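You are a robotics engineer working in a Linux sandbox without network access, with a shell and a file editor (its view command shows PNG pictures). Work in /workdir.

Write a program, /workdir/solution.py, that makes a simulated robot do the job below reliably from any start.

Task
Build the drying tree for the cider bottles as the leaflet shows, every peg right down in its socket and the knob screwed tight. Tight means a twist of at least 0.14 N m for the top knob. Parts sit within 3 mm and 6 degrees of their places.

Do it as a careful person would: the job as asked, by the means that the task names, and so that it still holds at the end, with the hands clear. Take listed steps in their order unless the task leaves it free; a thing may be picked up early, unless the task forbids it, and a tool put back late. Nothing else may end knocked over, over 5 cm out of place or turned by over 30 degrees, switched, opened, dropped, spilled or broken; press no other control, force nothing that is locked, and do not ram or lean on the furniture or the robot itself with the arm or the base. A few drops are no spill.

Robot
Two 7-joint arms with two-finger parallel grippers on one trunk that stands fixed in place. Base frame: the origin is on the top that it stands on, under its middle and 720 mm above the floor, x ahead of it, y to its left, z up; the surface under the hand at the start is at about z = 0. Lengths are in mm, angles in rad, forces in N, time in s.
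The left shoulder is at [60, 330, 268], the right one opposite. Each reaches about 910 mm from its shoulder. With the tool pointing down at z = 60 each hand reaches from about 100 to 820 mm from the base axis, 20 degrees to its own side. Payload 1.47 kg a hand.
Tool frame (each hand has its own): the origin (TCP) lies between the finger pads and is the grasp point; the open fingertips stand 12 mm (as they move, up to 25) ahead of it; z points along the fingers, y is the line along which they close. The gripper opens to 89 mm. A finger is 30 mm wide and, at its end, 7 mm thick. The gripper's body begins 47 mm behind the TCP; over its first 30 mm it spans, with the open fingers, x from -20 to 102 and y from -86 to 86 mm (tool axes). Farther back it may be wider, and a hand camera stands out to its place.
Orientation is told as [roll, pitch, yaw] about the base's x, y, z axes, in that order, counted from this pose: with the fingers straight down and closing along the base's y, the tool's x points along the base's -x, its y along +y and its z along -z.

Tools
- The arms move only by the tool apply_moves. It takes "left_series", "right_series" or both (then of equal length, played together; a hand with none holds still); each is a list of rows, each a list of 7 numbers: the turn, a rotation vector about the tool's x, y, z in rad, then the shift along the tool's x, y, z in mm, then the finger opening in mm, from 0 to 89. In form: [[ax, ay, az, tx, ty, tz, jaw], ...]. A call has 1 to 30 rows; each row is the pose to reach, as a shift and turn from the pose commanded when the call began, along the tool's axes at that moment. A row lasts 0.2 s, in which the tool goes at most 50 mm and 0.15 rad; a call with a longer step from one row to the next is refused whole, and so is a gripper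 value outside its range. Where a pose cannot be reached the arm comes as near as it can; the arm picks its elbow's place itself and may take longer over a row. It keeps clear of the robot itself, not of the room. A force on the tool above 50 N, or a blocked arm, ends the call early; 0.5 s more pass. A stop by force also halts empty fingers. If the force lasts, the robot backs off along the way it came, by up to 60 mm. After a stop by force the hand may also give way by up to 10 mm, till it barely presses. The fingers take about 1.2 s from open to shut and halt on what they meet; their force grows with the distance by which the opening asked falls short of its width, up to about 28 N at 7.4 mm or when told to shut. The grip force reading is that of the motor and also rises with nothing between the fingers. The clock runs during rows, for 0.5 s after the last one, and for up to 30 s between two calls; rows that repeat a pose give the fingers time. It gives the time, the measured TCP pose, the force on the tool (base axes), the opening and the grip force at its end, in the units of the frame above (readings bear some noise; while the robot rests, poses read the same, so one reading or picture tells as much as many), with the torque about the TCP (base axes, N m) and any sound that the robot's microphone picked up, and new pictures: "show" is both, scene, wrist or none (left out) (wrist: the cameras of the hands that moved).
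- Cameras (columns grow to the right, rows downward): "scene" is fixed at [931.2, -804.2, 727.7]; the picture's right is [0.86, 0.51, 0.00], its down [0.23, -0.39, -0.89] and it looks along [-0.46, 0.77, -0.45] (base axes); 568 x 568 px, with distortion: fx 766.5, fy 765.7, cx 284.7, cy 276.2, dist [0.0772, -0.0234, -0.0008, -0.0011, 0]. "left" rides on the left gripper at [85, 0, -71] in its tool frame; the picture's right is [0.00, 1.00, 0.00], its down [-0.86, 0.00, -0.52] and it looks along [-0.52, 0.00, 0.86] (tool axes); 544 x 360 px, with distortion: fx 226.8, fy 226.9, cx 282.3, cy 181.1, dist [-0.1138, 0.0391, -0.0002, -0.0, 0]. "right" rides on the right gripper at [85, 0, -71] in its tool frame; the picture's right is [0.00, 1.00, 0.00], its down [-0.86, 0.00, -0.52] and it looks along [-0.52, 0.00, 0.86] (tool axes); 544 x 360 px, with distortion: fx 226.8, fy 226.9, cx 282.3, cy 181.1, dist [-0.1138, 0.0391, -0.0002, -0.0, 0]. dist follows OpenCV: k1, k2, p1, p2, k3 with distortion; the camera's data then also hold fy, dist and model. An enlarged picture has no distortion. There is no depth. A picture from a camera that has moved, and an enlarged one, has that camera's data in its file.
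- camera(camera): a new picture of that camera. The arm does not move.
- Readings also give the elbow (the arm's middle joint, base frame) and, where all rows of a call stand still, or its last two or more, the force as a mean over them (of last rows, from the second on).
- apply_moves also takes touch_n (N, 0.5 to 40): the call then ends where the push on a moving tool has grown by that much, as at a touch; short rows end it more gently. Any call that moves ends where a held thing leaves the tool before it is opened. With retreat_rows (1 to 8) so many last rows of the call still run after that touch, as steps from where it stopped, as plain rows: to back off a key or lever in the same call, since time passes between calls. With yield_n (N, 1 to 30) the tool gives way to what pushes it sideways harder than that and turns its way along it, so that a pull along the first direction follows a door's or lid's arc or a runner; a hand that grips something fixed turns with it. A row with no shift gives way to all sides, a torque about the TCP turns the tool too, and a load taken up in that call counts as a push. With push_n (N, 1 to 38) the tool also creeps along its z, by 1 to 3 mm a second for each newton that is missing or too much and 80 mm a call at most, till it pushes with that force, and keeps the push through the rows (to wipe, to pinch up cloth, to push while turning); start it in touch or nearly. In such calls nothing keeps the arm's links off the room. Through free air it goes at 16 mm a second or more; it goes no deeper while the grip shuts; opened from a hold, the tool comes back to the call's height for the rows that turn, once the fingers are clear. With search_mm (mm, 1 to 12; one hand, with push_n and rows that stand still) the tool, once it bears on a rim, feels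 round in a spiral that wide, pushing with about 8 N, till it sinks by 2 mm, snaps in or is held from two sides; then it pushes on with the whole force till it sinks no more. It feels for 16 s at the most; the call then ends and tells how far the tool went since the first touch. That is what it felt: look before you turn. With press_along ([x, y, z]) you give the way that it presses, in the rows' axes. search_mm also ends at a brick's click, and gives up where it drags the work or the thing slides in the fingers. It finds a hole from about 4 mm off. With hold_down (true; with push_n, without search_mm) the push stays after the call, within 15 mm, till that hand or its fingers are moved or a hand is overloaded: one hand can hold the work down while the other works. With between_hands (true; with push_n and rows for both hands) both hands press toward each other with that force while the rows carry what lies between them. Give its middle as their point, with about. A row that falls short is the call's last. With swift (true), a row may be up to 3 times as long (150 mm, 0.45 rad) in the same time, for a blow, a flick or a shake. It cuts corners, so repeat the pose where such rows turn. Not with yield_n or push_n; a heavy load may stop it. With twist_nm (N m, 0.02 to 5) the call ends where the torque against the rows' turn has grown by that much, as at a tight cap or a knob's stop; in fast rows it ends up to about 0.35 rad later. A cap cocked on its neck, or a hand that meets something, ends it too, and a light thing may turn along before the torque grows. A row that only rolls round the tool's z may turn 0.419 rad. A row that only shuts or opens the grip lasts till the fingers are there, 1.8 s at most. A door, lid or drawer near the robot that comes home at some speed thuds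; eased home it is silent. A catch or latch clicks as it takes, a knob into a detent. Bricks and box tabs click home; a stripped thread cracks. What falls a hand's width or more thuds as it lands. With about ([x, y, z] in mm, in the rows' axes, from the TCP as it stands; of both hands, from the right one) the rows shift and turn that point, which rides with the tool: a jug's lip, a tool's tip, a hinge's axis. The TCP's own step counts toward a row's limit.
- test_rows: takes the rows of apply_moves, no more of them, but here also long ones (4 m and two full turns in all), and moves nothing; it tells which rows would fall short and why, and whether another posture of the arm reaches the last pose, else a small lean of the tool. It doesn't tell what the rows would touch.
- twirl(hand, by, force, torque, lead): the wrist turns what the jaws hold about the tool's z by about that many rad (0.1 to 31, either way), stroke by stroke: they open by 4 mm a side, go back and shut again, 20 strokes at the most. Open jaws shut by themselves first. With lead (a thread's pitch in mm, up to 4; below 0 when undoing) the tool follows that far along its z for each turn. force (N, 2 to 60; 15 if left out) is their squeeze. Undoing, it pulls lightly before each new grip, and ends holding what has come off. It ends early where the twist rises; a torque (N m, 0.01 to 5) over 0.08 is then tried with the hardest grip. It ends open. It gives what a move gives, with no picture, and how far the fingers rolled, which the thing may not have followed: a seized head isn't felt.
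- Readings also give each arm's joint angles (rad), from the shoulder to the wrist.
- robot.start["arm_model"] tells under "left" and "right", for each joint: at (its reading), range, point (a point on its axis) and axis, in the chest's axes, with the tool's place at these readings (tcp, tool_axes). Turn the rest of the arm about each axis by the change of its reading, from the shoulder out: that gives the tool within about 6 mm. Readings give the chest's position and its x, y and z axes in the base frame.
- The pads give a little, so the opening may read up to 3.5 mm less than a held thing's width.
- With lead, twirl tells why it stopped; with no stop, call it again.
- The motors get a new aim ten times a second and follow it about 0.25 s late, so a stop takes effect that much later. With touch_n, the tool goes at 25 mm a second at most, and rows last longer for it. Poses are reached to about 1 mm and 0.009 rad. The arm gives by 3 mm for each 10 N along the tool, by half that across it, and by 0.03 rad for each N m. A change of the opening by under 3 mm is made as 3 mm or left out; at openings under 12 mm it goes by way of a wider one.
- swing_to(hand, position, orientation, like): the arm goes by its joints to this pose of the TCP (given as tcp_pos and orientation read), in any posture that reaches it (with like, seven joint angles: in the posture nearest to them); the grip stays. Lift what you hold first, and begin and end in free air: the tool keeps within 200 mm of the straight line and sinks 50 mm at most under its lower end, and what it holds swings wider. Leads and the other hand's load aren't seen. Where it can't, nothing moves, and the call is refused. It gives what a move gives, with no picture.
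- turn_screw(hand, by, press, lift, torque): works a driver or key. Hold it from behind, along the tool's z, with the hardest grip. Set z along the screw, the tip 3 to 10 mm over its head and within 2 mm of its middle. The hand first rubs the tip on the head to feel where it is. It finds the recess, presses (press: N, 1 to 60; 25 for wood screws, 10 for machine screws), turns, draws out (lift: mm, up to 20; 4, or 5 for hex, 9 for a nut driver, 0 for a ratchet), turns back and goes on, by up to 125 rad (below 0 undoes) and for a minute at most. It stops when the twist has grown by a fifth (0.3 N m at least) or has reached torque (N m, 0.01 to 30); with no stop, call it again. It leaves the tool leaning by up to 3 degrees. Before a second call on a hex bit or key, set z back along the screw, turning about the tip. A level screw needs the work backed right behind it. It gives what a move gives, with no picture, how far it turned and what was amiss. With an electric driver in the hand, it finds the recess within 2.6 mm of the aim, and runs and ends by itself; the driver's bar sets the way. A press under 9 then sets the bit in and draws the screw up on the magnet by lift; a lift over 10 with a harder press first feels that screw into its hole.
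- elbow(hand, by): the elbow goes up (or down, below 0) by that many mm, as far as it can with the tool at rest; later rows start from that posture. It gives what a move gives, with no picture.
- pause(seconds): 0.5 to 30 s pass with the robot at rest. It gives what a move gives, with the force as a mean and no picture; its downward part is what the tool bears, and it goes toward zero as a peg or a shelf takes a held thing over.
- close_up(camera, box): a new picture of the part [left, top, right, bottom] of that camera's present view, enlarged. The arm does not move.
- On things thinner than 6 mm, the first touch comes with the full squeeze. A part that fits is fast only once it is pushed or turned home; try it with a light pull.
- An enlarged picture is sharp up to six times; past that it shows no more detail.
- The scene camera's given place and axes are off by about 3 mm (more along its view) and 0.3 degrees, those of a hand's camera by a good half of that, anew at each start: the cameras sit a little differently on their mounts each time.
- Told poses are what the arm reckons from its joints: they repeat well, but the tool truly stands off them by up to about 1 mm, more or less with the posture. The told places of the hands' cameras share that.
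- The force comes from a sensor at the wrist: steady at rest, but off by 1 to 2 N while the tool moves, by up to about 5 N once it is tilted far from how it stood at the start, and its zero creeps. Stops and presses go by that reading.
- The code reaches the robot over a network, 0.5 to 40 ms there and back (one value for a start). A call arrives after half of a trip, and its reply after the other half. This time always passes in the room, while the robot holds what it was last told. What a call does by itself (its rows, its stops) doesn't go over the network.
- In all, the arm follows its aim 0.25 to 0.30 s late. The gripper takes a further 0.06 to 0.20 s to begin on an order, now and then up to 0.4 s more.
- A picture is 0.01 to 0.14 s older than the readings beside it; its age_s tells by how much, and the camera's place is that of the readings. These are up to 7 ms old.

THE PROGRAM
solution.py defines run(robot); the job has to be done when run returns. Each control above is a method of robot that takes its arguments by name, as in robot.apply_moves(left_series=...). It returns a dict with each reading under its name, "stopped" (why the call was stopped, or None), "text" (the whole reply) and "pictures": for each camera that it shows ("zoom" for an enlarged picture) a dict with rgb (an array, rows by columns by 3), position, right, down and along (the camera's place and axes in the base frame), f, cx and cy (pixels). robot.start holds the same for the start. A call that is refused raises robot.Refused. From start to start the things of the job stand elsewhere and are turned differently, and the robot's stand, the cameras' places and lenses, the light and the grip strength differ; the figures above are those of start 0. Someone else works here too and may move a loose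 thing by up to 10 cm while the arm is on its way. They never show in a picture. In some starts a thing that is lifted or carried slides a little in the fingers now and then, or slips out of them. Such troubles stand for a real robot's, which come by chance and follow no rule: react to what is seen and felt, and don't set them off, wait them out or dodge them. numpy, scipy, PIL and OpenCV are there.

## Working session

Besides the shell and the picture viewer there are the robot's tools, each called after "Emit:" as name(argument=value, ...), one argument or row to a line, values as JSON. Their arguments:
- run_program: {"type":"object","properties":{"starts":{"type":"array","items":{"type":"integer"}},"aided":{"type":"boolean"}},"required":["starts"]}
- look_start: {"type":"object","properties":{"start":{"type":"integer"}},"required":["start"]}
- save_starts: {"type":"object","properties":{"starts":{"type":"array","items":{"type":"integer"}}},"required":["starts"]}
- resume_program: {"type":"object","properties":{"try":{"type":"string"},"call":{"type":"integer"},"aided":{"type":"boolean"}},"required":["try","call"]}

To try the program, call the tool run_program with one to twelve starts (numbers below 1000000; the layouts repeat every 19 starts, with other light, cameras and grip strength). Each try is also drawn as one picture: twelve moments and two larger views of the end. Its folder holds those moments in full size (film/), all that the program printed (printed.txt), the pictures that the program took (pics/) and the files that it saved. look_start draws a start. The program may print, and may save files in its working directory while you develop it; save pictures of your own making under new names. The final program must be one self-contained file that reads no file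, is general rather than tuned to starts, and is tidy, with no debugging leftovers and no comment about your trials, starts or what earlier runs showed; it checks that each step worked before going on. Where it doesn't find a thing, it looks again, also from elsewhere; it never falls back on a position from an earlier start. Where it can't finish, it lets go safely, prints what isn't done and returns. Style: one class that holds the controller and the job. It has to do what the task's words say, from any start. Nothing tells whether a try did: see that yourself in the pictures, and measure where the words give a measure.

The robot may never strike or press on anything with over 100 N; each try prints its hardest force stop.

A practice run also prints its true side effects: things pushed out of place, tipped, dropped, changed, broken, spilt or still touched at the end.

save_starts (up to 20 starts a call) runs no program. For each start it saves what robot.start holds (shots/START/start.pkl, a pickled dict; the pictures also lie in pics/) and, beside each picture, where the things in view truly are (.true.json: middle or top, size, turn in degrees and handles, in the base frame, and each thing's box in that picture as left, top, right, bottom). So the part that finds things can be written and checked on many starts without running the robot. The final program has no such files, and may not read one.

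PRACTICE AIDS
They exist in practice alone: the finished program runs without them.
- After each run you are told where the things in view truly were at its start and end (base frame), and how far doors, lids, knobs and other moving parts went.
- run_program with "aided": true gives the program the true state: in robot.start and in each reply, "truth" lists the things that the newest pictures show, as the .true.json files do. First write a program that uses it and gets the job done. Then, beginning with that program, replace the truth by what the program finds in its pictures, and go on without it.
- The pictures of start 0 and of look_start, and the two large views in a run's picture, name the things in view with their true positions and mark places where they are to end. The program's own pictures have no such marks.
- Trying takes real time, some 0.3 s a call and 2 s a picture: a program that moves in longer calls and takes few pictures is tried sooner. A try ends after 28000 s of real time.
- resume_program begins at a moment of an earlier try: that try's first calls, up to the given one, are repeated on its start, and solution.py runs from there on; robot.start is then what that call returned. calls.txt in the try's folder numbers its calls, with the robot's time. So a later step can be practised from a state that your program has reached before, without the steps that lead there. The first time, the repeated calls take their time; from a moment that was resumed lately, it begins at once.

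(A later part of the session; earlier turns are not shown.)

View /workdir/runs/043_start279/film.png

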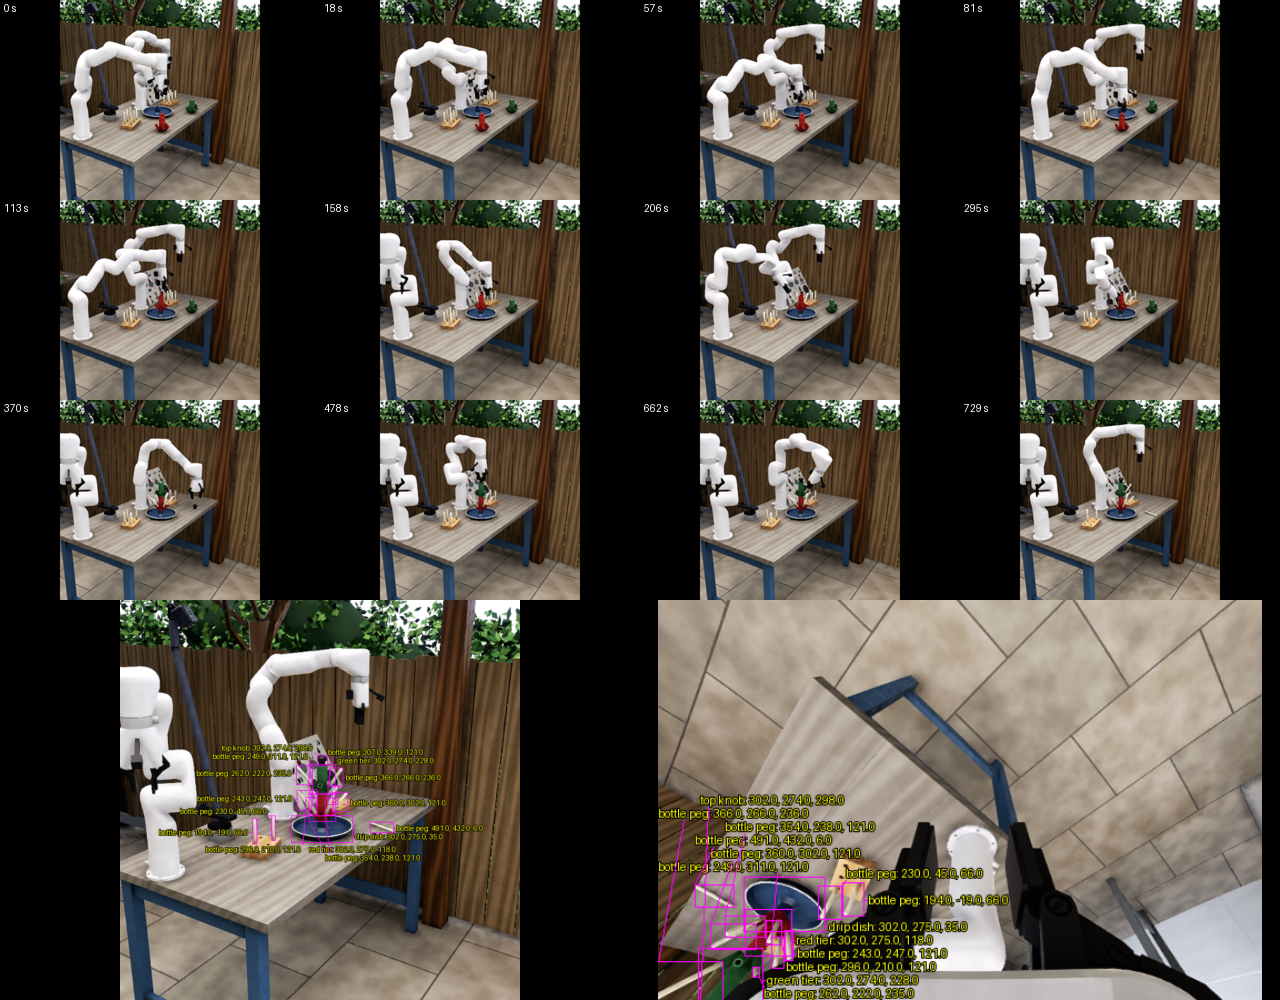

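```bash
cd /workdir && grep -n -E "^(  )?(34[0-9]|35[0-9]) " runs/043_start279/log.txt | cut -c1-330; echo; grep -n -E "^(  )?(33[0-9]|34[0-9]|350) " runs/043_start190/log.txt | cut -c1-250
```

```text
496:  340 697.3 apply l  [246.5, 401.2, 342.7] [0.541, -0.294, -2.284] F [0.2, -0.1, -0.2] w 35.5 0.0 
497:  341 measure green True share 0.92 [301.78 275.88 164.94] yaw -67.5 moved [ 0.46 -0.05  0.27] err [-0.21  1.67 -0.56] yaw 0.5 tilt 0.2/0
498:  341 sits True share 0.75 err [ 1.2  -0.05  1.36] yaw  tilt 34.8/38
499:341 t=697.3 put_peg green
500:341 t=697.3 fetch peg 1 left 0.0
501:  342 700.7 apply l  [246.5, 401.0, 342.5] [0.541, -0.294, -2.284] F [0.2, 0.0, -0.2] w 35.5 0.0 
502:  343 702.4 swing l  [256.1, 587.9, 195.6] [0.0, -0.003, -2.155] F [0.2, -0.1, -0.1] w 35.5 0.1  [-0.92 -0.47 -0.01  2.58 -0.    1.03  0.07]
504:  344 703.4 apply l  [256.0, 587.8, 195.8] [-0.001, 0.0, -2.156] F [0.2, -0.1, -0.1] w 35.5 0.1 
505:  345 measure rack 0 True share 0.72 [226.35 537.33  -0.6 ] yaw -93.7 moved [-0.26 -0.05 -0.61] 
506:  345 lean peg 1 share 0.85 err [-0.37  0.43 -0.66] yaw  tilt 0.1/0
507:  346 704.8 apply l  [255.5, 586.3, 155.5] [-0.002, 0.0, -2.165] F [0.4, 0.1, -0.1] w 35.5 0.0 
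508:  347 measure rack 0 True share 0.72 [226.3  537.34  -0.46] yaw -93.7 moved [-0.06  0.01  0.14] 
509:  347 lean peg 1 share 0.88 err [-0.38  0.46 -0.59] yaw  tilt 0.1/0
510:  348 705.8 apply l  [255.6, 588.1, 150.6] [0.001, 0.009, -2.154] F [0.2, -0.1, -0.3] w 35.5 0.0 
511:  349 708.4 apply l {'touch_n': 6} [255.5, 587.4, 110.5] [-0.002, 0.0, -2.154] F [0.4, 0.0, -0.4] w 35.5 0.0 
512:  350 710.0 apply l  [255.5, 587.4, 110.5] [-0.002, 0.002, -2.154] F [0.5, 0.1, -0.3] w 12.1 27.9 
513:  351 711.4 apply l  [255.6, 587.2, 145.8] [-0.002, 0.002, -2.156] F [0.2, 0.1, -0.3] w 12.1 27.8 
514:  352 713.0 apply l  [255.3, 587.5, 250.3] [-0.002, 0.002, -2.156] F [0.1, 0.0, -0.3] w 12.1 28.2 
515:352 t=713.0 bring left peg 1 green
516:  353 714.2 swing l  [255.8, 587.7, 370.8] [-0.002, 0.002, -2.156] F [0.3, 0.0, -0.2] w 12.1 28.4  [-0.87 -0.51 -0.03  2.11 -0.02  1.54  0.08]
517:  354 716.0 swing l  [376.3, 398.4, 406.0] [-0.175, -0.253, -2.979] F [2.6, -11.4, -0.4] w 0.0 23.1 ['heard: thud, thud', 'stopped (left hand): the held thing left the tool'] [-0.12 -0.27  0.02  1.78 -0.16  1.89  0.02]
518:  355 717.2 pause r {'seconds': 0.6} [300.5, -570.3, 419.5] [-0.002, 0.004, 2.358] F [-0.4, -0.2, 0.1] w 35.5 0.1 
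519:355 SLIP the peg 1 slipped out of the left hand  -0.08, -0.07]
527:355 FAIL in bring: the peg 1 slipped out of the left hand
528:355 FAIL in put_peg: the peg 1 slipped out of the left hand
529:355 t=717.2 back_out
530:  356 718.8 apply l  [373.5, 410.8, 406.5] [-0.178, -0.252, -2.951] F [0.3, 0.2, -0.4] w 24.0 0.1 
531:  357 720.5 apply l  [372.7, 410.7, 476.2] [-0.178, -0.252, -2.951] F [0.2, 0.2, -0.3] w 24.0 0.1 
532:357 t=720.5 put_peg green
533:357 FAIL in put_peg: a peg has been dropped
534:357 t=720.5 back_out
535:  358 721.5 apply l  [374.1, 410.1, 477.1] [-0.178, -0.252, -2.951] F [0.3, 0.1, -0.2] w 24.0 0.0 
536:358 t=721.5 put_peg green
537:358 FAIL in put_peg: a peg has been dropped
538:358 t=721.5 back_out
539:  359 722.5 apply l  [373.5, 411.1, 476.0] [-0.178, -0.252, -2.951] F [0.3, 0.0, -0.4] w 24.0 0.0 
540:359 t=722.5 put_peg green
541:359 FAIL in put_peg: a peg has been dropped
542:359 t=722.5 back_out

482:  330 measure rack 0 True share 0.84 [287.72 458.25  -0.82] yaw -93.1 moved [-0.61 -1.78 -0.26] 
483:  330 lean peg 1 share 0.83 err [-1.61 -0.71 -0.73] yaw  tilt 0.4/0
484:  331 689.2 apply l  [317.5, 509.3, 155.6] [0.002, -0.006, -2.145] F [0.0, 0.4, 0.3] w 35.5 0.1 
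485:  332 measure rack 0 True share 0.72 [288.1  459.55   0.09] yaw -93.0 moved [0.38 1.3  0.91] 
486:  332 lean peg 1 share 0.89 err [-1.14 -0.01 -0.05] yaw  tilt 0.2/0
487:  333 690.1 apply l  [316.2, 509.5, 151.6] [-0.005, 0.003, -2.145] F [-0.5, 0.5, 0.2] w 35.5 0.0 
488:  334 692.7 apply l {'touch_n': 6} [317.1, 510.5, 110.8] [-0.005, 0.003, -2.145] F [0.0, 0.5, 0.1] w 35.5 0.1 
489:  335 694.2 apply l  [317.1, 510.5, 110.7] [-0.005, 0.004, -2.154] F [0.1, 0.4, 0.2] w 12.2 28.2 
490:  336 695.5 apply l  [316.6, 509.8, 145.8] [-0.005, 0.004, -2.154] F [0.0, 0.3, 0.0] w 12.2 27.7 
491:  337 697.1 apply l  [317.1, 510.4, 251.0] [-0.005, 0.004, -2.154] F [-0.1, 0.2, 0.0] w 12.2 28.2 
492:337 t=697.1 bring left peg 1 green
493:  338 698.7 swing l  [304.9, 487.5, 469.1] [-0.045, 0.103, -2.265] F [-0.2, 0.1, 0.2] w 12.2 28.0  [-0.53 -0.57  0.02  1.87 -0.07  1.76  0.35]
494:  339 701.7 swing l  [173.6, 186.5, 473.9] [-0.68, 0.117, 1.635] F [0.1, 0.4, 0.1] w 12.2 27.8 ['the left upper arm leant on something, up to 22 N'] [ 1.56 -1.06  0.14  2.25 -0.6   1.88 -0.04]
495:  340 702.9 swing l  [184.5, 190.8, 328.4] [-0.62, -0.007, 1.836] F [-0.1, 0.2, 0.2] w 12.2 27.6 ['the left upper arm leant on something, up to 26 N'] [ 1.55 -1.09  0.07  2.62 -0.54  1.77  0.21]
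497:  341 703.8 apply l  [184.4, 191.3, 329.5] [-0.613, -0.007, 1.838] F [0.1, 0.4, 0.1] w 12.2 27.5 ['the left upper arm leant on something, up to 26 N'] [ 1.55 -1.1   0.07  2.62 -0.53  1.77  0.21]
498:  342 load peg 1 True shares [0.91 0.9 ] slid [-1.26 -0.21 -0.23] [-0.   -0.27  0.16] err [-0.51  1.45  0.13] yaw  tilt 34.9/35
499:  342 measure green True share 0.88 [291.03 222.26 165.25] yaw -44.3 moved [ 0.3   0.46 -0.46] err [-0.86  1.26 -0.25] yaw -0.3 tilt 0.1/0
500:  343 705.2 apply l  [185.2, 190.4, 302.6] [-0.609, 0.002, 1.838] F [0.0, 0.5, 0.1] w 12.2 28.2 ['the left upper arm leant on something, up to 35 N', 'hardest press of base, trunk or arm so far: 34 N'] [ 1.55 -1.13  0.07  2.71 -0.53  1.72  0.24]
501:343 t=705.2 push_down left 16
502:  344 710.7 apply l {'touch_n': 16} [207.1, 195.8, 273.0] [-0.616, 0.005, 1.839] F [-0.7, 0.3, 0.9] w 12.2 28.7 ['the left upper arm leant on something, up to 38 N', 'hardest press of base, trunk or arm so far: 38 N', 'stopped in row 25 (left han
504:344 t=710.7 release left peg 1 green
505:  345 712.2 apply l  [206.2, 196.3, 271.7] [-0.618, 0.002, 1.841] F [0.0, 0.2, 0.1] w 35.5 0.0 ['the left upper arm leant on something, up to 32 N', 'hardest press of base, trunk or arm so far: 38 N'] [ 1.53 -1.18  0.01  2.82 -0.59  1.65  0.23]
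506:  346 713.6 apply l  [158.5, 183.5, 341.6] [-0.616, 0.005, 1.84] F [0.0, 0.2, 0.1] w 35.5 0.1 ['the left upper arm leant on something, up to 31 N', 'hardest press of base, trunk or arm so far: 38 N'] [ 1.55 -1.05  0.15  2.56 -0.46  1.8   0.25]
507:  347 measure green True share 0.92 [290.99 221.95 164.69] yaw -42.5 moved [-0.04 -0.32 -0.56] err [-0.83  1.   -0.81] yaw -0.5 tilt 0.2/0
508:  347 sits True share 0.88 err [-0.04  0.7   0.09] yaw  tilt 34.8/36
509:347 t=713.6 put_peg green
510:347 t=713.6 fetch peg 10 left 0.0
511:  348 717.1 apply l  [158.7, 183.6, 341.3] [-0.616, 0.005, 1.84] F [-0.1, 0.4, 0.2] w 35.5 0.0 ['hardest press of base, trunk or arm so far: 38 N'] [ 1.55 -1.05  0.15  2.56 -0.46  1.8   0.25]
512:  349 718.9 swing l  [262.2, 5.8, 195.5] [0.0, -0.002, 2.388] F [0.0, 0.5, 0.1] w 35.5 0.1 ['hardest press of base, trunk or arm so far: 38 N'] [ 0.99 -0.25  0.02  2.4   0.01  0.99  0.25]
514:  350 719.8 apply l  [262.1, 6.1, 195.5] [0.0, 0.002, 2.386] F [0.0, 0.3, 0.1] w 35.5 0.0 ['hardest press of base, trunk or arm so far: 38 N'] [ 0.99 -0.26  0.02  2.41  0.01  0.99  0.25]
```

View /workdir/runs/043_start190/film.png

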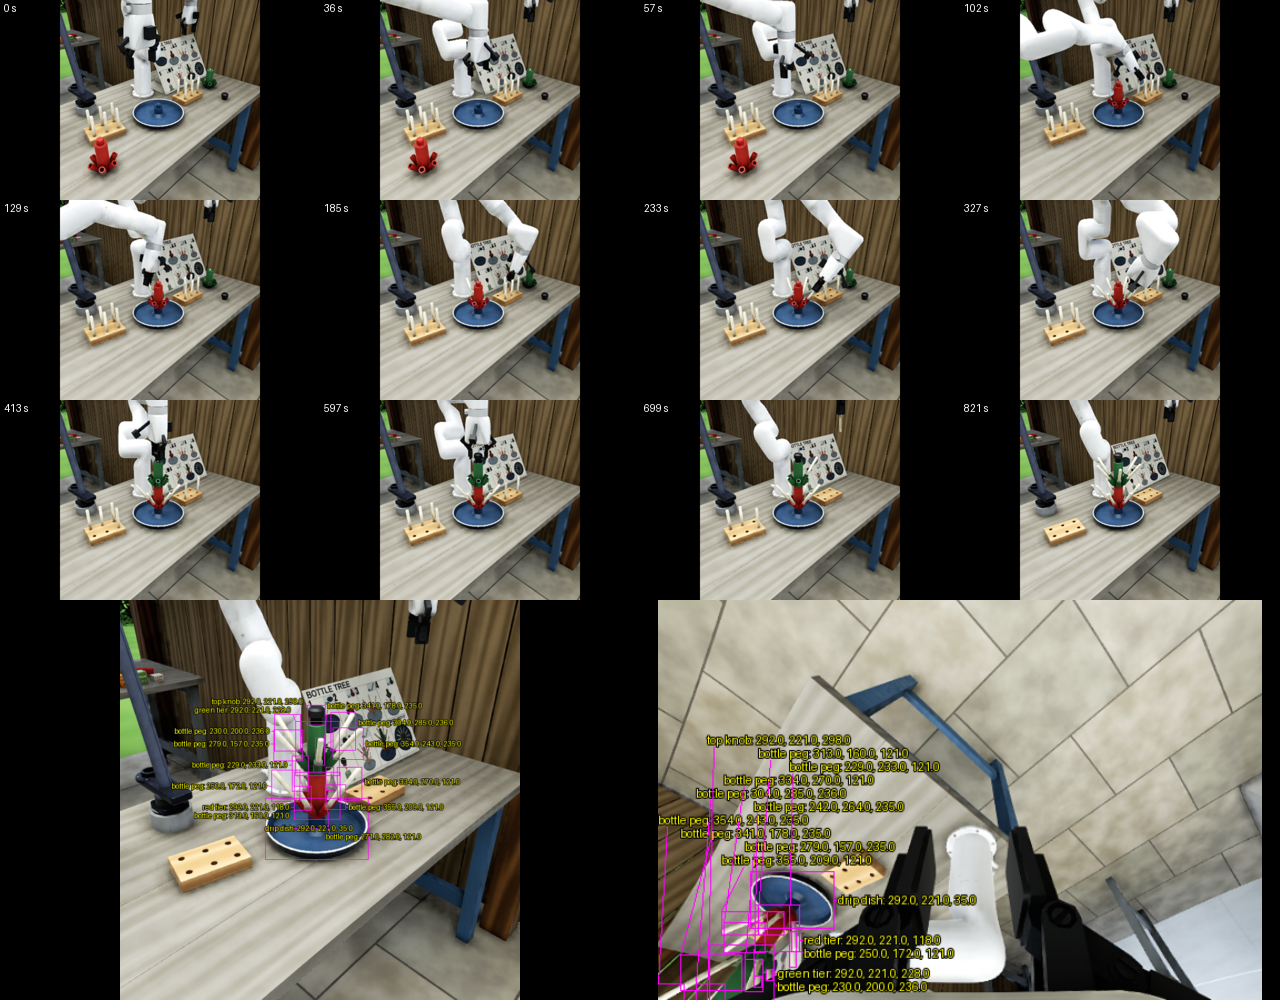

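```bash
cd /workdir && cat dev/lib.py; cat src/e_see.py
```

```text
import pickle,json,time,sys,glob,os
ORDER='a_head b_shapes c_class c_kin d_move e_see f_job'.split()
exec(compile(''.join(open(f'/workdir/src/{n}.py').read() for n in ORDER),'lib_src','exec'))
sys.path.insert(0,'/workdir/dev'); from mont import mont
np.set_printoptions(suppress=True,precision=2,linewidth=200)
class Rb:
    class Refused(Exception): pass
def truth_of(i):
    T={}
    for cam in('scene','left','right'):
        for t in json.load(open(f'/workdir/shots/{i}/pics/000_{cam}.true.json'))['things']: T[t['name'],tuple(t['centre'])]=t
    return list(T.values())
def true_poses(T):
    out={}
    for n,m in(('dish','drip dish'),('red','red tier'),('green','green tier'),('knob','top knob')):
        for t in T:
            if t['name']==m: out[n]=upright((*t['centre'][:2],t['foot_top_z'][0]),np.radians(t['yaw']+(30 if n=='dish' else 0)))
    pegs=[t for t in T if t['name']=='bottle peg']
    if len(pegs)==12:
        pegs.sort(key=lambda t:t['centre'][0]+2*t['centre'][1])
        for k in(0,1):
            g=pegs[6*k:6*k+6]; out[f'rack {k}']=upright(np.mean([t['centre'] for t in g],0)*(1,1,0),np.radians(g[0]['yaw']))
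    return out
def mk(i,cls=None):
    r=Rb(); r.start=pickle.load(open(f'/workdir/shots/{i}/start.pkl','rb')); return (cls or BottleTree)(r)
def draw(view,pts,s=2,col=(255,255,0),im=None):
    if im is None: im=cv2.resize((view['image']*255).astype(np.uint8),None,fx=s,fy=s,interpolation=cv2.INTER_CUBIC)
    for u in project(view,pts): cv2.circle(im,tuple(int(x) for x in np.round((u+.5)*s-.5)),1,col,-1)
    return im

    # ------------------------------------------------------------------ seeing

    def view(self, camera, picture):
        axes = Rotation.from_matrix([picture["right"], picture["down"], picture["along"]]).as_matrix().T
        view = dict(camera=camera, f=np.array([picture["f"], picture.get("fy", picture["f"])]),
                    c=np.array([picture["cx"], picture["cy"]]), dist=picture.get("dist", (0, 0)),
                    image=cv2.GaussianBlur(picture["rgb"].astype(np.float32) / 255, (0, 0), 0.7))
        return seen_from(view, frame(picture["position"], axes) @ self.mount[camera])

    def wide(self, camera, name=None):
        view = self.view(camera, self.call("camera", camera=camera)["pictures"][camera])
        return dict(self.screened(view, name), table=table_colour(view))

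    def zoom(self, hand, names, margin=15.0, form=None):
        """An enlarged picture of the parts, with a margin round them."""
        lens, tool = self.lens[hand]
        points = np.vstack([place(self.where(name), (form or shape_of(name))["edges"][:, 0]) for name in names])
        points = (points[:, None] + margin * np.vstack([np.eye(3), -np.eye(3)])).reshape(-1, 3)
        size = np.array(lens["image"].shape[1::-1])
        pixels = np.clip(project(lens, place(tool @ inverse(self.pose(hand)), points)), 0, size)
        half = np.maximum(np.ptp(pixels, axis=0) / 2, size / 10)
        middle = np.clip((pixels.min(0) + pixels.max(0)) / 2, half, size - half)
        corners = np.clip([middle - half, middle + half], 0, size).astype(int)
        return self.view(hand, self.call("close_up", camera=hand, box=corners.ravel().tolist())["pictures"]["zoom"])

    def screened(self, view, name):
        """The view with the solids that may hide a part in it: the other parts, the fingers and the other arm."""
        solids = self.capsules("solids", [name])
        for hand in HANDS:
            if hand != view["camera"]:
                solids += [(p - 0.8 * r * Z, p + 0.8 * r * Z, r) for p, _, r in self.balls(hand)]
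                continue
            half = self.state[hand + "_grip_width"] / 2
            tip = 25 - 13 * (half / 44.5) ** 2
            solids += placed(self.pose(hand), [rod for side in (-1, 1) for rod in (
                *(((x, side * (half + 5), tip - 40), (x, side * (half + 5), tip + 1), 6.5) for x in (-10, 0, 10)),
                *(((x, side * (half + 12), tip - 60), (x, side * (half + 10), tip - 6), 7) for x in (-9, 9)),
                ((0, side * (half + 22), tip - 32), (0, side * 45, -65), 19))])
        return dict(view, screens=solids)

    def standing(self, name):
        """A part's pose, set upright at the height of what it stands on."""
        pose = self.where(name)
        height = {"dish": HUB_TOP, "red": HUB_TOP + TIER_H, "green": HUB_TOP + 2 * TIER_H}.get(self.parts[name][0], 0)
        return upright((*pose[:2, 3], height), yaw_of(pose))

    def measure(self, view, name, span=14.0, form=None):
        """Looks for a standing part within span of where it is thought to be and notes its pose."""
        form, pose, view = form or shape_of(name), self.standing(name), self.screened(view, name)
        step = max(1.5, span / 8)
        steps = np.arange(-span, span + 0.1, step)
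        play = form["period"] / 2 if form["period"] <= SIXTH else span / 90
        heights = (0,) if view["camera"] in self.calibrated else np.linspace(-9, 9, 7)
        shifts = lattice(steps, steps, heights).reshape(-1, 3)
        found = best_pose(view, form, turned_copies(form, pose, step, play), step, shifts)
        sway = 0.003 if self.parts[name][0] == "table" else 0.008
        found, share = fit([view], form, found, found, (5, 5, 2, sway, sway, 0.1), step)
        if share < (0.65 if name == "knob" else 0.5):  # grain in a dark corner can pass for half of a knob
            return False
        self.note(name, rolled(found, wrap(yaw_of(found) - yaw_of(pose), form["period"] or np.pi)
                               + yaw_of(pose) - yaw_of(found)))
        if self.parts[name][0] == "table":
            self.ground[name] = found
        return True

    def measure_lean(self, view, peg):
        """Notes how a peg leans in its rack."""
        pose = self.where(self.parts[peg][0]) @ frame(RACK_HOLES[PEGS.index(peg) % 6])
        found = fit_peg(self.screened(view, peg), pose)
        self.note(peg, pose if found is None else found)

    def measure_load(self, view, hand):
        """Notes how the held part sits: it may have slid or turned between the pads. Says whether it was made out."""
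        name, = self.on(hand)
        form, pose, view = shape_of(name), self.where(name), self.screened(view, name)
        anchor = self.pose(hand) @ frame(axes=turn(-Y * grip_tilt(inverse(self.parts[name][1]))))
        slides = lattice((-1.5, 0, 1.5), np.arange(-2, 3), np.arange(0, 38, 1.5)).reshape(-1, 3) @ anchor[:3, :3].T
        slid = best_pose(view, form, turned_copies(form, pose, 2.0, form["period"] / 2), 1.5, slides)
        (pose, share), (slid, its_share) = (
            fit([view], form, guess, anchor, (1, 1, 2, 0.008, 0.012, 0.1), 2.0) for guess in (pose, slid))
        if its_share > share + (0.1 if name in PEGS else 0.03):  # a peg's outline changes little as it slides
            pose, share = slid, its_share
        if share > 0.55:
            self.note(name, pose)
        return share > 0.55

    def sits(self, hand, peg):
        """Looks whether a peg is in its socket."""
        view = self.zoom(hand, [peg, self.parts[peg][0]], 8)
        self.measure(view, self.parts[peg][0], 4.5)
        return fit_peg(self.screened(view, peg), self.where(peg)) is not None

    def spot(self, hand):
        """Looks for the missing parts in all that a hand's camera sees."""
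        view = self.wide(hand)
        for name in list(self.missing):
            if any(self.confirm(hand, name, pose) for pose in self.candidates(view, name)):
                self.missing.remove(name)

    def candidates(self, view, name):
        """The best places at which a view suggests a missing part is; those near where it was come first.

        The robot, the other parts and what lies out of reach are left out.
        """
        taken = [self.where(other) for other in self.on("table")
                 if other not in self.missing and (kind_of(other) == kind_of(name) or not self.upset)]
        robot = [solid for solid in view["screens"] if solid[0][2] > 150] + MAST
        poses = [pose for pose in likely_places(view, kind_of(name))
                 if all(distance(pose, other) > 60 for other in taken)
                 and any(distance(pose, frame(arm["point"][0])) < REACH for arm in self.arms.values())
                 and not hidden(place(pose, [Z * 25]), view["eye"], robot)[0]]
        return sorted(poses, key=lambda pose: distance(pose, self.where(name)) > 400)[:3]

    def confirm(self, hand, name, pose):
        """Takes a closer look for a missing part at about this pose. Says whether it is there."""
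        last = self.where(name)
        turned = wrap(yaw_of(pose) - yaw_of(last), np.pi) if kind_of(name) == "rack" else 0.0
        self.note(name, upright(pose[:3, 3], yaw_of(last) + turned))
        found = self.circle(name) if self.upset and name in FALLEN else self.measure(
            self.zoom(hand, [name], 25), name, 24)
        if not found:
            self.note(name, last)
        return found

    def circle(self, name):
        """Looks from all sides for a part that may lie anyhow about where it is noted. Says whether it is there."""
        near, middle = self.where(name)[:3, 3], SHAPES[name]["body"].mean(0)
        if any(other == name and np.linalg.norm(near - point) < 80 for other, point in self.circled):
            return False
        self.circled.append((name, near))
        hand, wides, views = None, [], []
        try:
            while len(wides) < 3:
                hand = self.hover(near, self.lookout(near), hand, wides)
                self.set_jaw(hand, 89)
                wides.append(self.wide(hand, name))
            near = densest_point(wides, name, near)
            if near is None:
                return False
            self.note(name, frame(near - middle))
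            while len(views) < 3:
                self.hover(near, self.lookout(near), hand, views)
                views.append(dict(self.screened(self.zoom(hand, [name], 40), name), table=wides[0]["table"]))
        except RuntimeError:
            return False
        pose, share = fit_fallen(views, name, near, self.dice)
        base, seat = SEATS[name]
        seated = distance(pose, self.where(base) @ seat) < 4 + STUD_H * (name == "knob")
        stands = tilt_of(pose) < 0.2 and (seated or abs(pose[2, 3]) < 4)
        if share < (0.47 if stands else 0.57):  # a fit that happens to stand upright is hardly ever false
            return False
        self.note(name, pose)
        self.fallen.discard(name)
        if stands and seated:
            self.note(name, pose, base)
        elif not (stands and self.measure(views[-1], name, 8)):
            self.fallen.add(name)
            self.ground["fallen " + name] = pose @ frame(middle)
        return True

    def lookout(self, point):
        """The height from which to look for a fallen part, which may have come to rest on top of the tree."""
        over_tree = np.linalg.norm((point - self.where("dish")[:3, 3])[:2]) < 80
        return LOOKOUT + 120 * (over_tree and self.lowest("green") == "dish")

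    def hover(self, point, height, hand=None, views=()):
        """Brings a hand's camera over a point, or to its side where that is out of reach or has given a view.

        Returns which hand that is.
        """
        hand = hand or ("left" if point[1] > 0 else "right")
        offsets = [(back, side, roll) for back, side in VANTAGES for roll in ROLLS]
        courses = [[frame((*point[:2], height), turn(Z * roll) @ DOWN) @ frame((back, side, 0))]
                   for back, side, roll in offsets]
        lens, tool = self.lens[hand]
        eyes = np.array([place(pose @ inverse(tool), lens["eye"]) for pose, in courses])
        repeats = sum(np.maximum(0, 220 - np.linalg.norm(eyes - view["eye"], axis=1)) for view in views)
        aside = np.array([np.hypot(back + 50, side) for back, side, _ in offsets])
        self.approach(hand, courses, extra=aside / 60 + repeats / 15)
        return hand

    def find(self, hands=HANDS):
        """Looks for the missing parts: where they fell, from where the hands are, by the scene camera and all over."""
        self.circled = []
        for name in self.fallen.intersection(self.missing):
            if self.confirm(hands[0], name, self.where(name)):
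                self.missing.remove(name)
        for hand in hands:
            if self.missing:
                self.spot(hand)
        if not self.missing:
            return
        scene = self.wide("scene")
        hints = [self.where(name) for name in self.missing if name in self.ground]
        hints += [pose for name in self.missing for pose in self.candidates(scene, name)[:1]]
        for point in [hint[:3, 3] for hint in hints] + SURVEY:
            try:
                self.spot(self.hover(point, LOOKOUT))
            except RuntimeError:
                continue
            if not self.missing:
                return
        self.upset = True
        raise RuntimeError("not found: " + ", ".join(self.missing))

    def sight(self, hand, name):
        """Measures a part, or the rack that it stands in, from where the hand is. Says whether it was there."""
        holder = self.parts[name][0]
        if kind_of(holder) != "rack":
            return self.measure(self.zoom(hand, [name]), name)
        view = self.zoom(hand, [name, holder], 8)
        if not self.measure(view, holder):
            return False
        self.measure_lean(view, name)
        return True

    def overlook(self, hand, name):
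        """Measures a part from above. Says whether it was there."""
        stack = [other for other in self.parts if self.lowest(other) == self.lowest(name)]
        height = max(place(self.where(other), Z * 130)[2] for other in stack)
        self.hover(self.where(name)[:3, 3], height + (150 if self.on(hand) else 100), hand)
        return self.sight(hand, name) and (name != "dish" or self.read_hub(hand))

    def inspect(self, hand, name):
        """Measures a part from above, searching for it if it has been moved."""
        for _ in range(3):
            if self.lowest(name) in self.missing:
                self.find([hand])
            if self.overlook(hand, name):
                return
            self.missing.append(self.lowest(name))
        raise RuntimeError(f"can't make out the {name}")

    def read_hub(self, hand):
        """Measures how the dish's spigot is turned."""
        dish = self.where("dish")
        if not self.measure(self.zoom(hand, ["dish"], 8, SHAPES["hub"]), "dish", 4.5, SHAPES["hub"]):
            return False
        self.note("dish", rolled(dish, yaw_of(self.where("dish")) - yaw_of(dish)))
        return True

    def find_leaflet(self):
        """Looks for the leaflet with the scene camera; the arms' shoulders have to keep clear of it."""
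        pose = None if self.leaflet else fit_leaflet(self.wide("scene"), self.bench())
        if pose is not None:
            self.leaflet = placed(pose, SHAPES["leaflet"]["hull"])
            self.parks = {hand: self.parking(hand) for hand in HANDS}

    def round_dish(self, hand):
        """Goes to the first of some poses over the dish, at several heights and rolls, and returns them."""
        stops, dish = ((240, 0), (240, 2.1), (135, 3.2), (135, 1.6), (135, 0)), self.where("dish")[:3, 3]
        outward, offsets = unit((dish - self.arms[hand]["point"][0]) * (1, 1, 0)), (0, 40, 80, -60)
        courses = [[frame(dish + offset * outward + up * Z, turn(Z * (roll + by)) @ DOWN) for up, by in stops]
                   for offset in offsets for roll in ROLLS]
        return courses[self.approach(hand, courses, extra=np.repeat(np.abs(offsets), len(ROLLS)) / 15)]

    def calibrate(self, hand):
        """Finds the error of a hand camera's told pose from several views of the dish."""
        views, sightings = [], []
        for pose in self.round_dish(hand):
            self.move(hand, pose)
            view = self.zoom(hand, ["dish"], 12)
            if not self.measure(view, "dish", 17):
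                self.lose("dish")
            views.append(self.screened(view, "dish"))
            sightings.append(self.where("dish"))
        mount, dish, share = fit_mount(views, SHAPES["dish"], sightings)
        if share < 0.5:
            raise RuntimeError(f"the {hand} camera's views of the dish disagree")
        self.note("dish", dish)
        self.mount[hand] = mount
        self.calibrated.add(hand)
```

```bash
cd /workdir && cat src/b_shapes.py
```

```text
# ---------------------------------------------------------------------- shapes
# A shape has sharp edges (points and their directions), rods whose outlines show, solids that hide
# what lies behind them, a hull of capsules for the arms to avoid, and points inside and outside
# its coloured body. Its yaw repeats after the period.

def ring(radius, z, count, pose=np.eye(4)):
    angle = np.arange(count) * 2 * np.pi / count
    out = np.stack([np.cos(angle), np.sin(angle), 0 * angle], 1)
    return np.stack([place(pose, radius * out + z * Z), np.cross(Z, out) @ pose[:3, :3].T], 1)


def stroke(a, b, count):
    points = a + (np.arange(count)[:, None] + 0.5) / count * (b - a)
    return np.stack([points, np.tile(unit(b - a), (count, 1))], 1)


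def loop(corners, count):
    corners = np.array(corners, float)
    return np.vstack([stroke(a, b, count) for a, b in zip(corners, np.roll(corners, -1, 0))])


def polygon(radius, z, sides, count):
    return loop(ring(radius, z, sides)[:, 0], count)


def hexagon(foot):
    """Edges of the hexagonal spigot that a tier sits on."""
    return [polygon(10.4, foot + HEX_H, 6, 4), polygon(12.7, foot + HEX_H - 3, 6, 4), polygon(12.7, foot, 6, 3)]


def shape(edges, rods=(), solids=(), hull=(), inside=(), outside=(), period=0.0):
    edges = np.vstack(edges)
    body = np.vstack([ring(r, 0, 6, frame(at, Rotation.align_vectors([np.subtract(b, a)], [Z])[0].as_matrix()))[:, 0]
                      for a, b, r in solids for at in np.linspace(a, b, 3)])
    return dict(edges=edges, rods=list(rods), solids=list(solids), hull=list(hull), period=period, body=body,
                inside=np.array(inside), outside=np.array(outside), size=np.linalg.norm(edges[:, 0, :2], axis=1).max())


def tier_shape(top_edges, top_r, top_h):
    mouths = [ahead(socket_seat(k), SOCKET_DEPTH) for k in range(6)]

    def sockets(start, end, radius):
        return [capsule for mouth in mouths for capsule in placed(mouth, [(Z * start, Z * end, radius)])]

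    top = (Z * TIER_H, Z * (TIER_H + top_h - 3), top_r)
    return shape([ring(20, TIER_H, 20), ring(21, TIER_H - 1, 20), ring(21, 0.5, 24), *top_edges]
                 + [ring(r, 0, 16, mouth) for mouth in mouths for r in (9.8, 7.65)],
                 rods=[(Z * 45, Z * 112, 21), *sockets(-22, -1, 9.7)],
                 solids=[(Z, Z * (TIER_H - 1), 20.6), top, *sockets(-45, -0.3, 9.4)],
                 hull=[(Z * 21, Z * (TIER_H - 10), 22), top, *sockets(-30, -4, 11)],
                 inside=np.vstack([*(ring(14, z, 4) for z in (20, 65, 105)), ring(30, 30, 6)])[:, 0],
                 outside=ring(80, 30, 16)[:, 0], period=SIXTH)


def box(half_x, half_y, z):
    return [(half_x * i, half_y * j, z) for i, j in ((1, 1), (-1, 1), (-1, -1), (1, -1))]


def leaflet_shape():
    """The sheet on its stand, with the ovals of its drawings (across, up, half width, half height)."""
    sheet = frame(Z * 4, turn(Y * -np.pi / 6) @ np.array([Y, Z, X]).T)
    ovals = [(-150, 190, 45, 27), (-49, 171, 43, 26), (51, 168, 37, 23), (152, 167, 33, 21), (-49, 30, 28, 18),
             (51, 37, 41, 25), (152, 64, 45, 45)]
    rims = [np.array(box(210, 151, 0)) + 151 * Y]
    rims += [ring(1, 0, 16)[:, 0] * (a, b, 0) + (u, v, 0) for u, v, a, b in ovals]
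    bars = placed(sheet, [((-210, up, -9), (210, up, -9), 8) for up in np.linspace(0, 302, 8)])
    return shape([loop(place(sheet, rim), 28 if len(rim) == 4 else 1) for rim in rims], solids=bars,
                 hull=[(a, b, 25) for a, b, _ in bars])


HUB_EDGES = [ring(21, HUB_TOP, 24), ring(33.9, 8, 32), ring(21, 22, 16)]
HUB_SOLIDS = [(Z, Z * (HUB_TOP - 0.3), 20.6), (Z * HUB_TOP, Z * (HUB_TOP + HEX_H - 3), 10.8)]
RIM = ring(123, 16, 12)[:, 0]
SHAPES = {
    "dish": shape([*HUB_EDGES, ring(110.3, 7.7, 64), ring(119.2, 25.5, 64)], solids=HUB_SOLIDS,
                  hull=[(Z * 10, Z * 50, 22), *((a, b, 13) for a, b in zip(RIM, np.roll(RIM, 1, 0)))],
                  inside=[*ring(60, 24, 8)[:, 0], *ring(110, 24, 24)[:, 0]], outside=ring(135, 24, 24)[:, 0]),
    "hub": shape([*HUB_EDGES, *hexagon(HUB_TOP)], solids=HUB_SOLIDS, period=SIXTH),
    "red": tier_shape(hexagon(TIER_H), 10.8, HEX_H),
    "green": tier_shape([], 4.5, STUD_H + 3),
    "knob": shape([polygon(14, 36, 12, 3), polygon(19, 31, 12, 4), polygon(19, 17, 12, 4), ring(13, 0, 32),
                   ring(5.3, 0, 16)], rods=[(Z, Z * 12, 13), (Z * 17, Z * 31, 18.7)],
                  solids=[(Z * 17.3, Z * 30.7, 18), (Z * 0.3, Z * 35.7, 12.7)], hull=[(Z * 18, Z * 20, 21)],
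                  inside=[*ring(12, 30, 8)[:, 0], Z * 30, Z * 15], outside=ring(42, 15, 12)[:, 0], period=SIXTH / 2),
    "rack": shape([loop(box(75, 48, RACK_TOP), 24), loop(box(75, 48, 0), 12)]
                  + [ring(7.3, RACK_TOP, 12, frame((x, y, 0))) for x, y, _ in RACK_HOLES],
                  solids=[((-74, y, 15), (74, y, 15), 14.5) for y in (-33, -11, 11, 33)],
                  hull=[((-64, y, 15), (64, y, 15), 17) for y in (-33, 0, 33)],
                  inside=lattice((-68, -26, 26, 68), (-41, 0, 41), (RACK_TOP,)).reshape(-1, 3),
                  outside=loop(box(95, 68, 15), 6)[:, 0], period=np.pi),
    "peg": shape([ring(6, 2, 28), ring(PEG_END_R, PEG_L, 28)], rods=[(Z * 2, Z * (PEG_L - 2), 6)],
                 solids=[(Z * 2, Z * (PEG_L - 2), 5.8), (Z * 0.1, Z * (PEG_L - 0.1), 4.1)],
                 hull=[(Z * 5, Z * (PEG_L - 5), 6)]),
    "leaflet": leaflet_shape(),
}
# Colours against the table's, as logarithms: red over green, blue over green, lightness and its spread.
COLOURS = {"dish": (-0.32, 0.36, -0.4, 1.2), "red": (1.28, -0.08, -1.0, 1.2), "green": (-0.72, -0.45, -1.2, 1.2),
           "rack": (0.14, -0.28, 0.1, 0.5)}


def kind_of(name):
    return name.split()[0]


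def shape_of(name):
    return SHAPES[kind_of(name)]


def outline(view, form, pose):
    """The edge points of a shape that can be seen in a view, and their directions."""
    local_eye, edges = place(inverse(pose), view["eye"]), [form["edges"]]
    for a, b, radius in form["rods"]:
        axis = unit(b - a)
        toward = local_eye - a - axis * ((local_eye - a) @ axis)
        near = min(radius / np.linalg.norm(toward), 0.99)
        for side in (-1, 1):
            out = radius * (near * unit(toward) + side * np.sqrt(1 - near ** 2) * np.cross(axis, unit(toward)))
            edges.append(stroke(a + out, b + out, int(np.linalg.norm(b - a) / 6) + 1))
    edges = np.vstack(edges)
    points, directions = place(pose, edges[:, 0]), edges[:, 1] @ pose[:3, :3].T
    seen = ~hidden(points, view["eye"], view["screens"] + placed(pose, form["solids"]))
    return points[seen], directions[seen]


# ---------------------------------------------------------------------- pictures

CELL = 5.0
GROUND = lattice(np.arange(-100, 1000, CELL), np.arange(-1000, 1000, CELL), (0,))[:, :, 0]


def seen_from(view, pose):
    return dict(view, pose=pose, eye=pose[:3, 3])


def project(view, points):
    """Pixels of the points; those that lie outside the lens's field get pixels far off the picture."""
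    local = (points - view["eye"]) @ view["pose"][:3, :3]
    flat = local[..., :2] / np.maximum(local[..., 2:], 1e-3)
    r2 = np.minimum((flat ** 2).sum(-1, keepdims=True), 4.0)
    return np.clip(flat * (1 + view["dist"][0] * r2 + view["dist"][1] * r2 ** 2) * view["f"] + view["c"], -1e4, 1e4)


def in_picture(view, pixels, margin=3):
    return ((pixels > margin) & (pixels < np.array(view["image"].shape[1::-1]) - 1 - margin)).all(-1)


def sample(image, pixels, border=cv2.BORDER_CONSTANT):
    return cv2.remap(image, pixels.astype(np.float32), None, cv2.INTER_LINEAR, borderMode=border)


def pixel_normals(view, points, directions):
    pixels = project(view, points)
    along = unit(project(view, points + 0.1 * directions) - pixels)
    return pixels, along[:, ::-1] * (-1, 1)


def table_colour(view):
    pixels = project(view, GROUND[::4, ::4])
    return np.median(sample(view["image"], pixels)[in_picture(view, pixels)], 0)


def colour_match(view, kind, glint=5):
    """How well each pixel matches the colour of a kind of part, from 0 to 1. Glints so many pixels wide are filled."""
    tone = np.log((view["image"] + 0.05) / (view["table"] + 0.05))
    red, blue, light = tone[..., 0] - tone[..., 1], tone[..., 2] - tone[..., 1], tone.mean(2)
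    if kind == "knob":
        match = np.clip(-2.5 * light - 0.8, 0, 1) * np.clip(2.5 - 7 * np.hypot(red, blue - 0.08), 0, 1)
    else:
        its_red, its_blue, its_light, spread = COLOURS[kind]
        strength = its_red ** 2 + its_blue ** 2
        along, across = (red * its_red + blue * its_blue) / strength, (red * its_blue - blue * its_red) / strength
        match = np.clip(2.5 * along - 3.5 * abs(across) - 0.5, 0, 1) * np.exp(-((light - its_light) / spread) ** 4)
    return cv2.morphologyEx(match, cv2.MORPH_CLOSE, np.ones((glint, glint)))


def likely_places(view, kind):
    """Poses on the table, best first, at which the picture has a patch of a part's colour and size."""
    form, match = SHAPES[kind], colour_match(view, kind)
    points = np.vstack([form["inside"], form["outside"]])
    weights = np.r_[np.full(len(form["inside"]), 1 / len(form["inside"])),
                    np.full(len(form["outside"]), -1 / len(form["outside"]))]
    layers = {z: sample(match, project(view, GROUND + z * Z)) for z in set(points[:, 2])}
    yaws = np.arange(0, np.pi, np.pi / 18) if form["period"] > SIXTH else [0.0]
    scores = np.array([cv2.blur(sum(
        weight * np.roll(layers[z], (-round(x / CELL), -round(y / CELL)), (0, 1))
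        for weight, (x, y, _), z in zip(weights, points @ turn(Z * yaw).T, points[:, 2])), (3, 3)) for yaw in yaws])
    while scores.max() > 0.42:
        k, i, j = np.unravel_index(scores.argmax(), scores.shape)
        yield upright(GROUND[i, j], yaws[k])
        scores[:, np.linalg.norm(GROUND - GROUND[i, j], axis=2) < 40 + form["size"]] = 0


def edge_maps(view, slack):
    """For eight directions: how strong an edge lies within slack pixels of each pixel."""
    tone = np.sqrt(view["image"] + 0.01)
    dx, dy = cv2.Sobel(tone, -1, 1, 0) / 8, cv2.Sobel(tone, -1, 0, 1) / 8
    xx, xy, yy = (dx * dx).sum(2), (dx * dy).sum(2), (dy * dy).sum(2)
    across = [np.sqrt(np.maximum(xx * c * c + 2 * xy * c * s + yy * s * s, 0)).astype(np.float32)
              for c, s in ring(1, 0, 16)[:8, 0, :2]]
    near = cv2.getStructuringElement(cv2.MORPH_ELLIPSE, (2 * int(slack) + 1,) * 2)
    edges = [np.maximum(across[k] - 1.5 * across[k - 4], 0) for k in range(8)]
    return np.array([cv2.GaussianBlur(cv2.dilate(e / (e + 0.012), near), (0, 0), 0.5 + slack / 2) for e in edges])


def best_pose(view, form, poses, step, shifts=np.zeros((1, 3))):
    """Of the poses, each with all the shifts, the one whose outline lies on the strongest edges."""
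    maps = edge_maps(view, 0.5 * step * pixels_per_mm(view, poses[0]))
    best, best_score = poses[0], 0.0
    for pose in poses:
        points, directions = outline(view, form, pose)
        pixels, normals = pixel_normals(view, points, directions)
        bins = np.round(np.arctan2(normals[:, 1], normals[:, 0]) * 8 / np.pi).astype(int) % 8
        pixels = project(view, points + shifts[:, None])
        column, row = np.moveaxis(np.round(np.clip(pixels, 0, np.array(maps.shape[:0:-1]) - 1)).astype(int), 2, 0)
        scores = (maps[bins, row, column] * in_picture(view, pixels)).sum(1) / (len(points) + 10)
        if scores.max() > best_score:
            best, best_score = shifted(pose, shifts[scores.argmax()]), scores.max()
    return best


def turned_copies(form, pose, step, play):
    """The pose rolled by up to play either way, in turns that move the shape's rim by about a step."""
    count = 2 * int(np.ceil(play * form["size"] / step / 1.5)) + 1
    return [rolled(pose, angle) for angle in np.linspace(-play, play, count)]


def pixels_per_mm(view, pose):
    return view["f"][0] / np.linalg.norm(place(pose, Z * 40) - view["eye"])


def edge_offsets(view, pixels, normals, reach):
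    """How far along its normal each pixel is from the nearest clear edge, or NaN."""
    offsets = np.arange(-reach - 1, reach + 1.1, 0.5)
    across = pixels[:, None] + normals[:, None] * offsets[:, None]
    profile = sum(sample(view["image"], across + aside * normals[:, None, ::-1] * (1, -1), cv2.BORDER_REPLICATE)
                  for aside in (-1.5, 0, 1.5)) / 3
    slope = np.linalg.norm(profile[:, 2:] - profile[:, :-2], axis=2)
    before, here, after = slope[:, :-2], slope[:, 1:-1], slope[:, 2:]
    clear = (here >= before) & (here > after) & (here > 0.024 * np.sqrt(profile[:, 2:-2].mean(2) + 0.01))
    worth = clear * np.sqrt(here) * np.exp(-(offsets[2:-2] / reach) ** 2)
    peak = offsets[2:-2] + 0.25 * (before - after) / np.minimum(before - 2 * here + after, -1e-9)
    return np.where(worth.max(1) > 0, peak[np.arange(len(pixels)), worth.argmax(1)], np.nan)


def edge_equations(view, form, pose, anchors, reach):
    """Compares an outline with the picture's edges.

    Returns how far each point is from an edge, its weight, and how it moves for a shift and a turn
    about the axes of each anchor.
    """
    points, directions = outline(view, form, pose)
    pixels, normals = pixel_normals(view, points, directions)
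    shown = in_picture(view, pixels)
    points, pixels, normals = points[shown], pixels[shown], normals[shown]
    offsets = np.nan_to_num(edge_offsets(view, pixels, normals, reach), nan=1e3) if shown.any() else np.zeros(0)
    ways = [way for anchor in anchors for way in (
        *anchor[:3, :3].T, *(np.cross(axis, points - anchor[:3, 3]) for axis in anchor[:3, :3].T))]
    jacobian = np.array([((project(view, points + 1e-3 * way) - pixels) * normals).sum(1) / 1e-3 for way in ways])
    return offsets, (1 + (3 * offsets / reach) ** 2) ** -2, jacobian


def refined(move, spread, offsets, weights, jacobian):
    """One step of least squares for a move that is expected to be about as small as the spread."""
    stiffness, weighted = np.array(spread, float) ** -2, jacobian * weights
    return move + np.linalg.solve(weighted @ jacobian.T + np.diag(stiffness), weighted @ offsets - stiffness * move)


def share_on_edges(offsets):
    return (abs(offsets) < 1.2).sum() / max(len(offsets) + 5, 40)


def fit(views, form, pose, anchor, spread, step):
    """Moves a pose about the anchor till its outline lies on the edges. Also returns the share of it that does."""
    move, first = np.zeros(6), max(3.0, 1.5 * step * pixels_per_mm(views[0], pose))
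    for reach in [*np.geomspace(first, 2.5, 6), 2.5, 2.5]:
        moved = anchor @ nudge(move) @ inverse(anchor) @ pose
        offsets, weights, jacobian = map(np.hstack, zip(*(
            edge_equations(view, form, moved, [anchor], reach) for view in views)))
        move = refined(move, spread, offsets, weights, jacobian)
    return moved, share_on_edges(offsets)


def fit_peg(view, pose):
    """Pose of a peg that may lean in its hole, or None if it can't be made out."""
    form, pivot = SHAPES["peg"], ahead(pose, 12)
    leans = lattice(*[np.linspace(-0.1, 0.1, 9)] * 2, (0,)).reshape(-1, 3)
    for poses in ([pose], [pivot @ frame(axes=turn(lean)) @ frame(Z * -12) for lean in leans]):
        guess = best_pose(view, form, poses, 2.0)
        found, share = fit([view], form, guess, ahead(guess, 12), (0.5, 0.5, 0.3, 0.02, 0.02, 1e-3), 2.0)
        if share > 0.45:
            return found
    return None


def fit_leaflet(view, bench):
    """Pose of the leaflet, which stands behind the bench's y axis and faces along its x, or None."""
    form, shifts = SHAPES["leaflet"], lattice(np.arange(-150, 151, 10), np.arange(-70, 71, 10), (0,)).reshape(-1, 3)
    poses = [bench @ upright((-190, y, 0), yaw) for y in range(-450, 451, 150) for yaw in np.linspace(-0.45, 0.45, 19)]
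    pose = best_pose(view, form, poses, 10.0, shifts @ bench[:3, :3].T)
    ray = unit(place(pose, Z * 130) - view["eye"])
    starts = [rolled(shifted(pose, ray * mm), yaw) for mm in range(-60, 61, 30) for yaw in (-0.03, 0, 0.03)]
    pose, share = max((fit([view], form, start, start, (10, 10, 4, 0.003, 0.003, 0.05), 8.0) for start in starts),
                      key=lambda found: found[1])
    return upright((*pose[:2, 3], 0), yaw_of(pose)) if share > 0.6 else None


def fit_mount(views, form, sightings):
    """The error of a camera's told pose, from views of one part on the table and where each of them puts it.

    Also returns the part's pose, and the share of its outline that is on edges in the worst view.
    """
    rows = np.vstack([np.hstack([view["pose"][:3, :3], np.eye(3)[:, :2]]) for view in views])
    shifts = np.linalg.lstsq(rows, np.hstack([seen[:3, 3] for seen in sightings]), rcond=None)[0]
    pose, move = upright((*shifts[3:], 0), yaw_of(sightings[0])), np.r_[shifts[:3], np.zeros(9)]
    spread = (2, 2, 3, 0.004, 0.004, 0.004, 9, 9, 0.4, 0.002, 0.002, 1e-4)
    for reach in [*np.geomspace(7, 2.5, 6), 2.5, 2.5]:
        mount, moved = inverse(nudge(move[:6])), pose @ nudge(move[6:])
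        offsets, weights, jacobians = zip(*(
            edge_equations(seen_from(view, view["pose"] @ mount), form, moved, [view["pose"], pose], reach)
            for view in views))
        move = refined(move, spread, np.hstack(offsets), np.hstack(weights) / 4, np.hstack(jacobians))
    return mount, moved, min(map(share_on_edges, offsets))


def densest_point(views, kind, near):
    """The point around another, at any height, where the views agree most on a patch of a part's colour, or None."""
    across, score = np.arange(-140, 141, 10), 0
    points = near * (1, 1, 0) + lattice(across, across, np.arange(15, 310, 12)).reshape(-1, 3)
    for view in views:
        match, size = colour_match(view, kind), int(1.3 * SHAPES[kind]["size"] * pixels_per_mm(view, frame(near))) + 1
        patches = cv2.blur(match, (size, size)) - 0.7 * cv2.blur(match, (4 * size, 4 * size))
        score += sample(patches, project(view, points[None]))[0] * ~hidden(points, view["eye"], view["screens"])
    return points[score.argmax()] if score.max() > 0.25 * len(views) else None


def colour_guesses(views, kind, near, dice):
    """Poses near a point that have wandered till the part's body lies within its colour in all the views."""
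    body = SHAPES[kind]["body"]
    middle, size = body.mean(0), np.ptp(body[:, 2])

    def softened(view, mm):
        scale = pixels_per_mm(view, frame(near))
        return cv2.blur(colour_match(view, kind, int(6 * scale) + 1), (int(mm * scale) + 1,) * 2)

    def worth(at, axes):
        points = np.einsum("nij,kj->nki", axes, body - middle) + at[:, None]
        inside = sum(sample(match, project(view, points)).mean(1) for view, match in zip(views, matches))
        return inside + 0.03 * np.minimum(points[..., 2].min(1), 0)

    at, axes = near + dice.normal(size=(300, 3)) * 20, turn(dice.normal(size=(300, 3)) * 3)
    for stride, keep in ((0.4, 300), (0.2, 250), (0.1, 200), (0.05, 150), (0.025, 100)):
        matches = [softened(view, stride * size) for view in views]
        best = np.argsort(-worth(at, axes))[:keep]
        at, axes, score = at[best], axes[best], worth(at[best], axes[best])
        for _ in range(30):
            moves = dice.normal(size=(keep, 6)) * stride * dice.uniform(0.2, 1, (keep, 1))
            new_at, new_axes = at + 0.6 * size * moves[:, :3], turn(2 * moves[:, 3:]) @ axes
            new_score = worth(new_at, new_axes)
            better = new_score > score
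            at[better], axes[better], score[better] = new_at[better], new_axes[better], new_score[better]
    return [frame(point - its_axes @ middle, its_axes) for point, its_axes in zip(at, axes)]


def fit_fallen(views, kind, near, dice):
    """Pose of a part that lies anyhow near a point, and the share of its outline that is on edges."""
    form, fits = SHAPES[kind], [(pose, 0.0) for pose in colour_guesses(views, kind, near, dice)]
    for keep in (100, 25, 10, 5, 3, 2):
        fits = sorted((fit(views, form, pose, pose @ frame(form["body"].mean(0)), (4, 4, 4, 0.2, 0.2, 0.2), 3.0)
                       for pose, _ in fits[:keep]), key=lambda found: -found[1])
    return fits[0]
```

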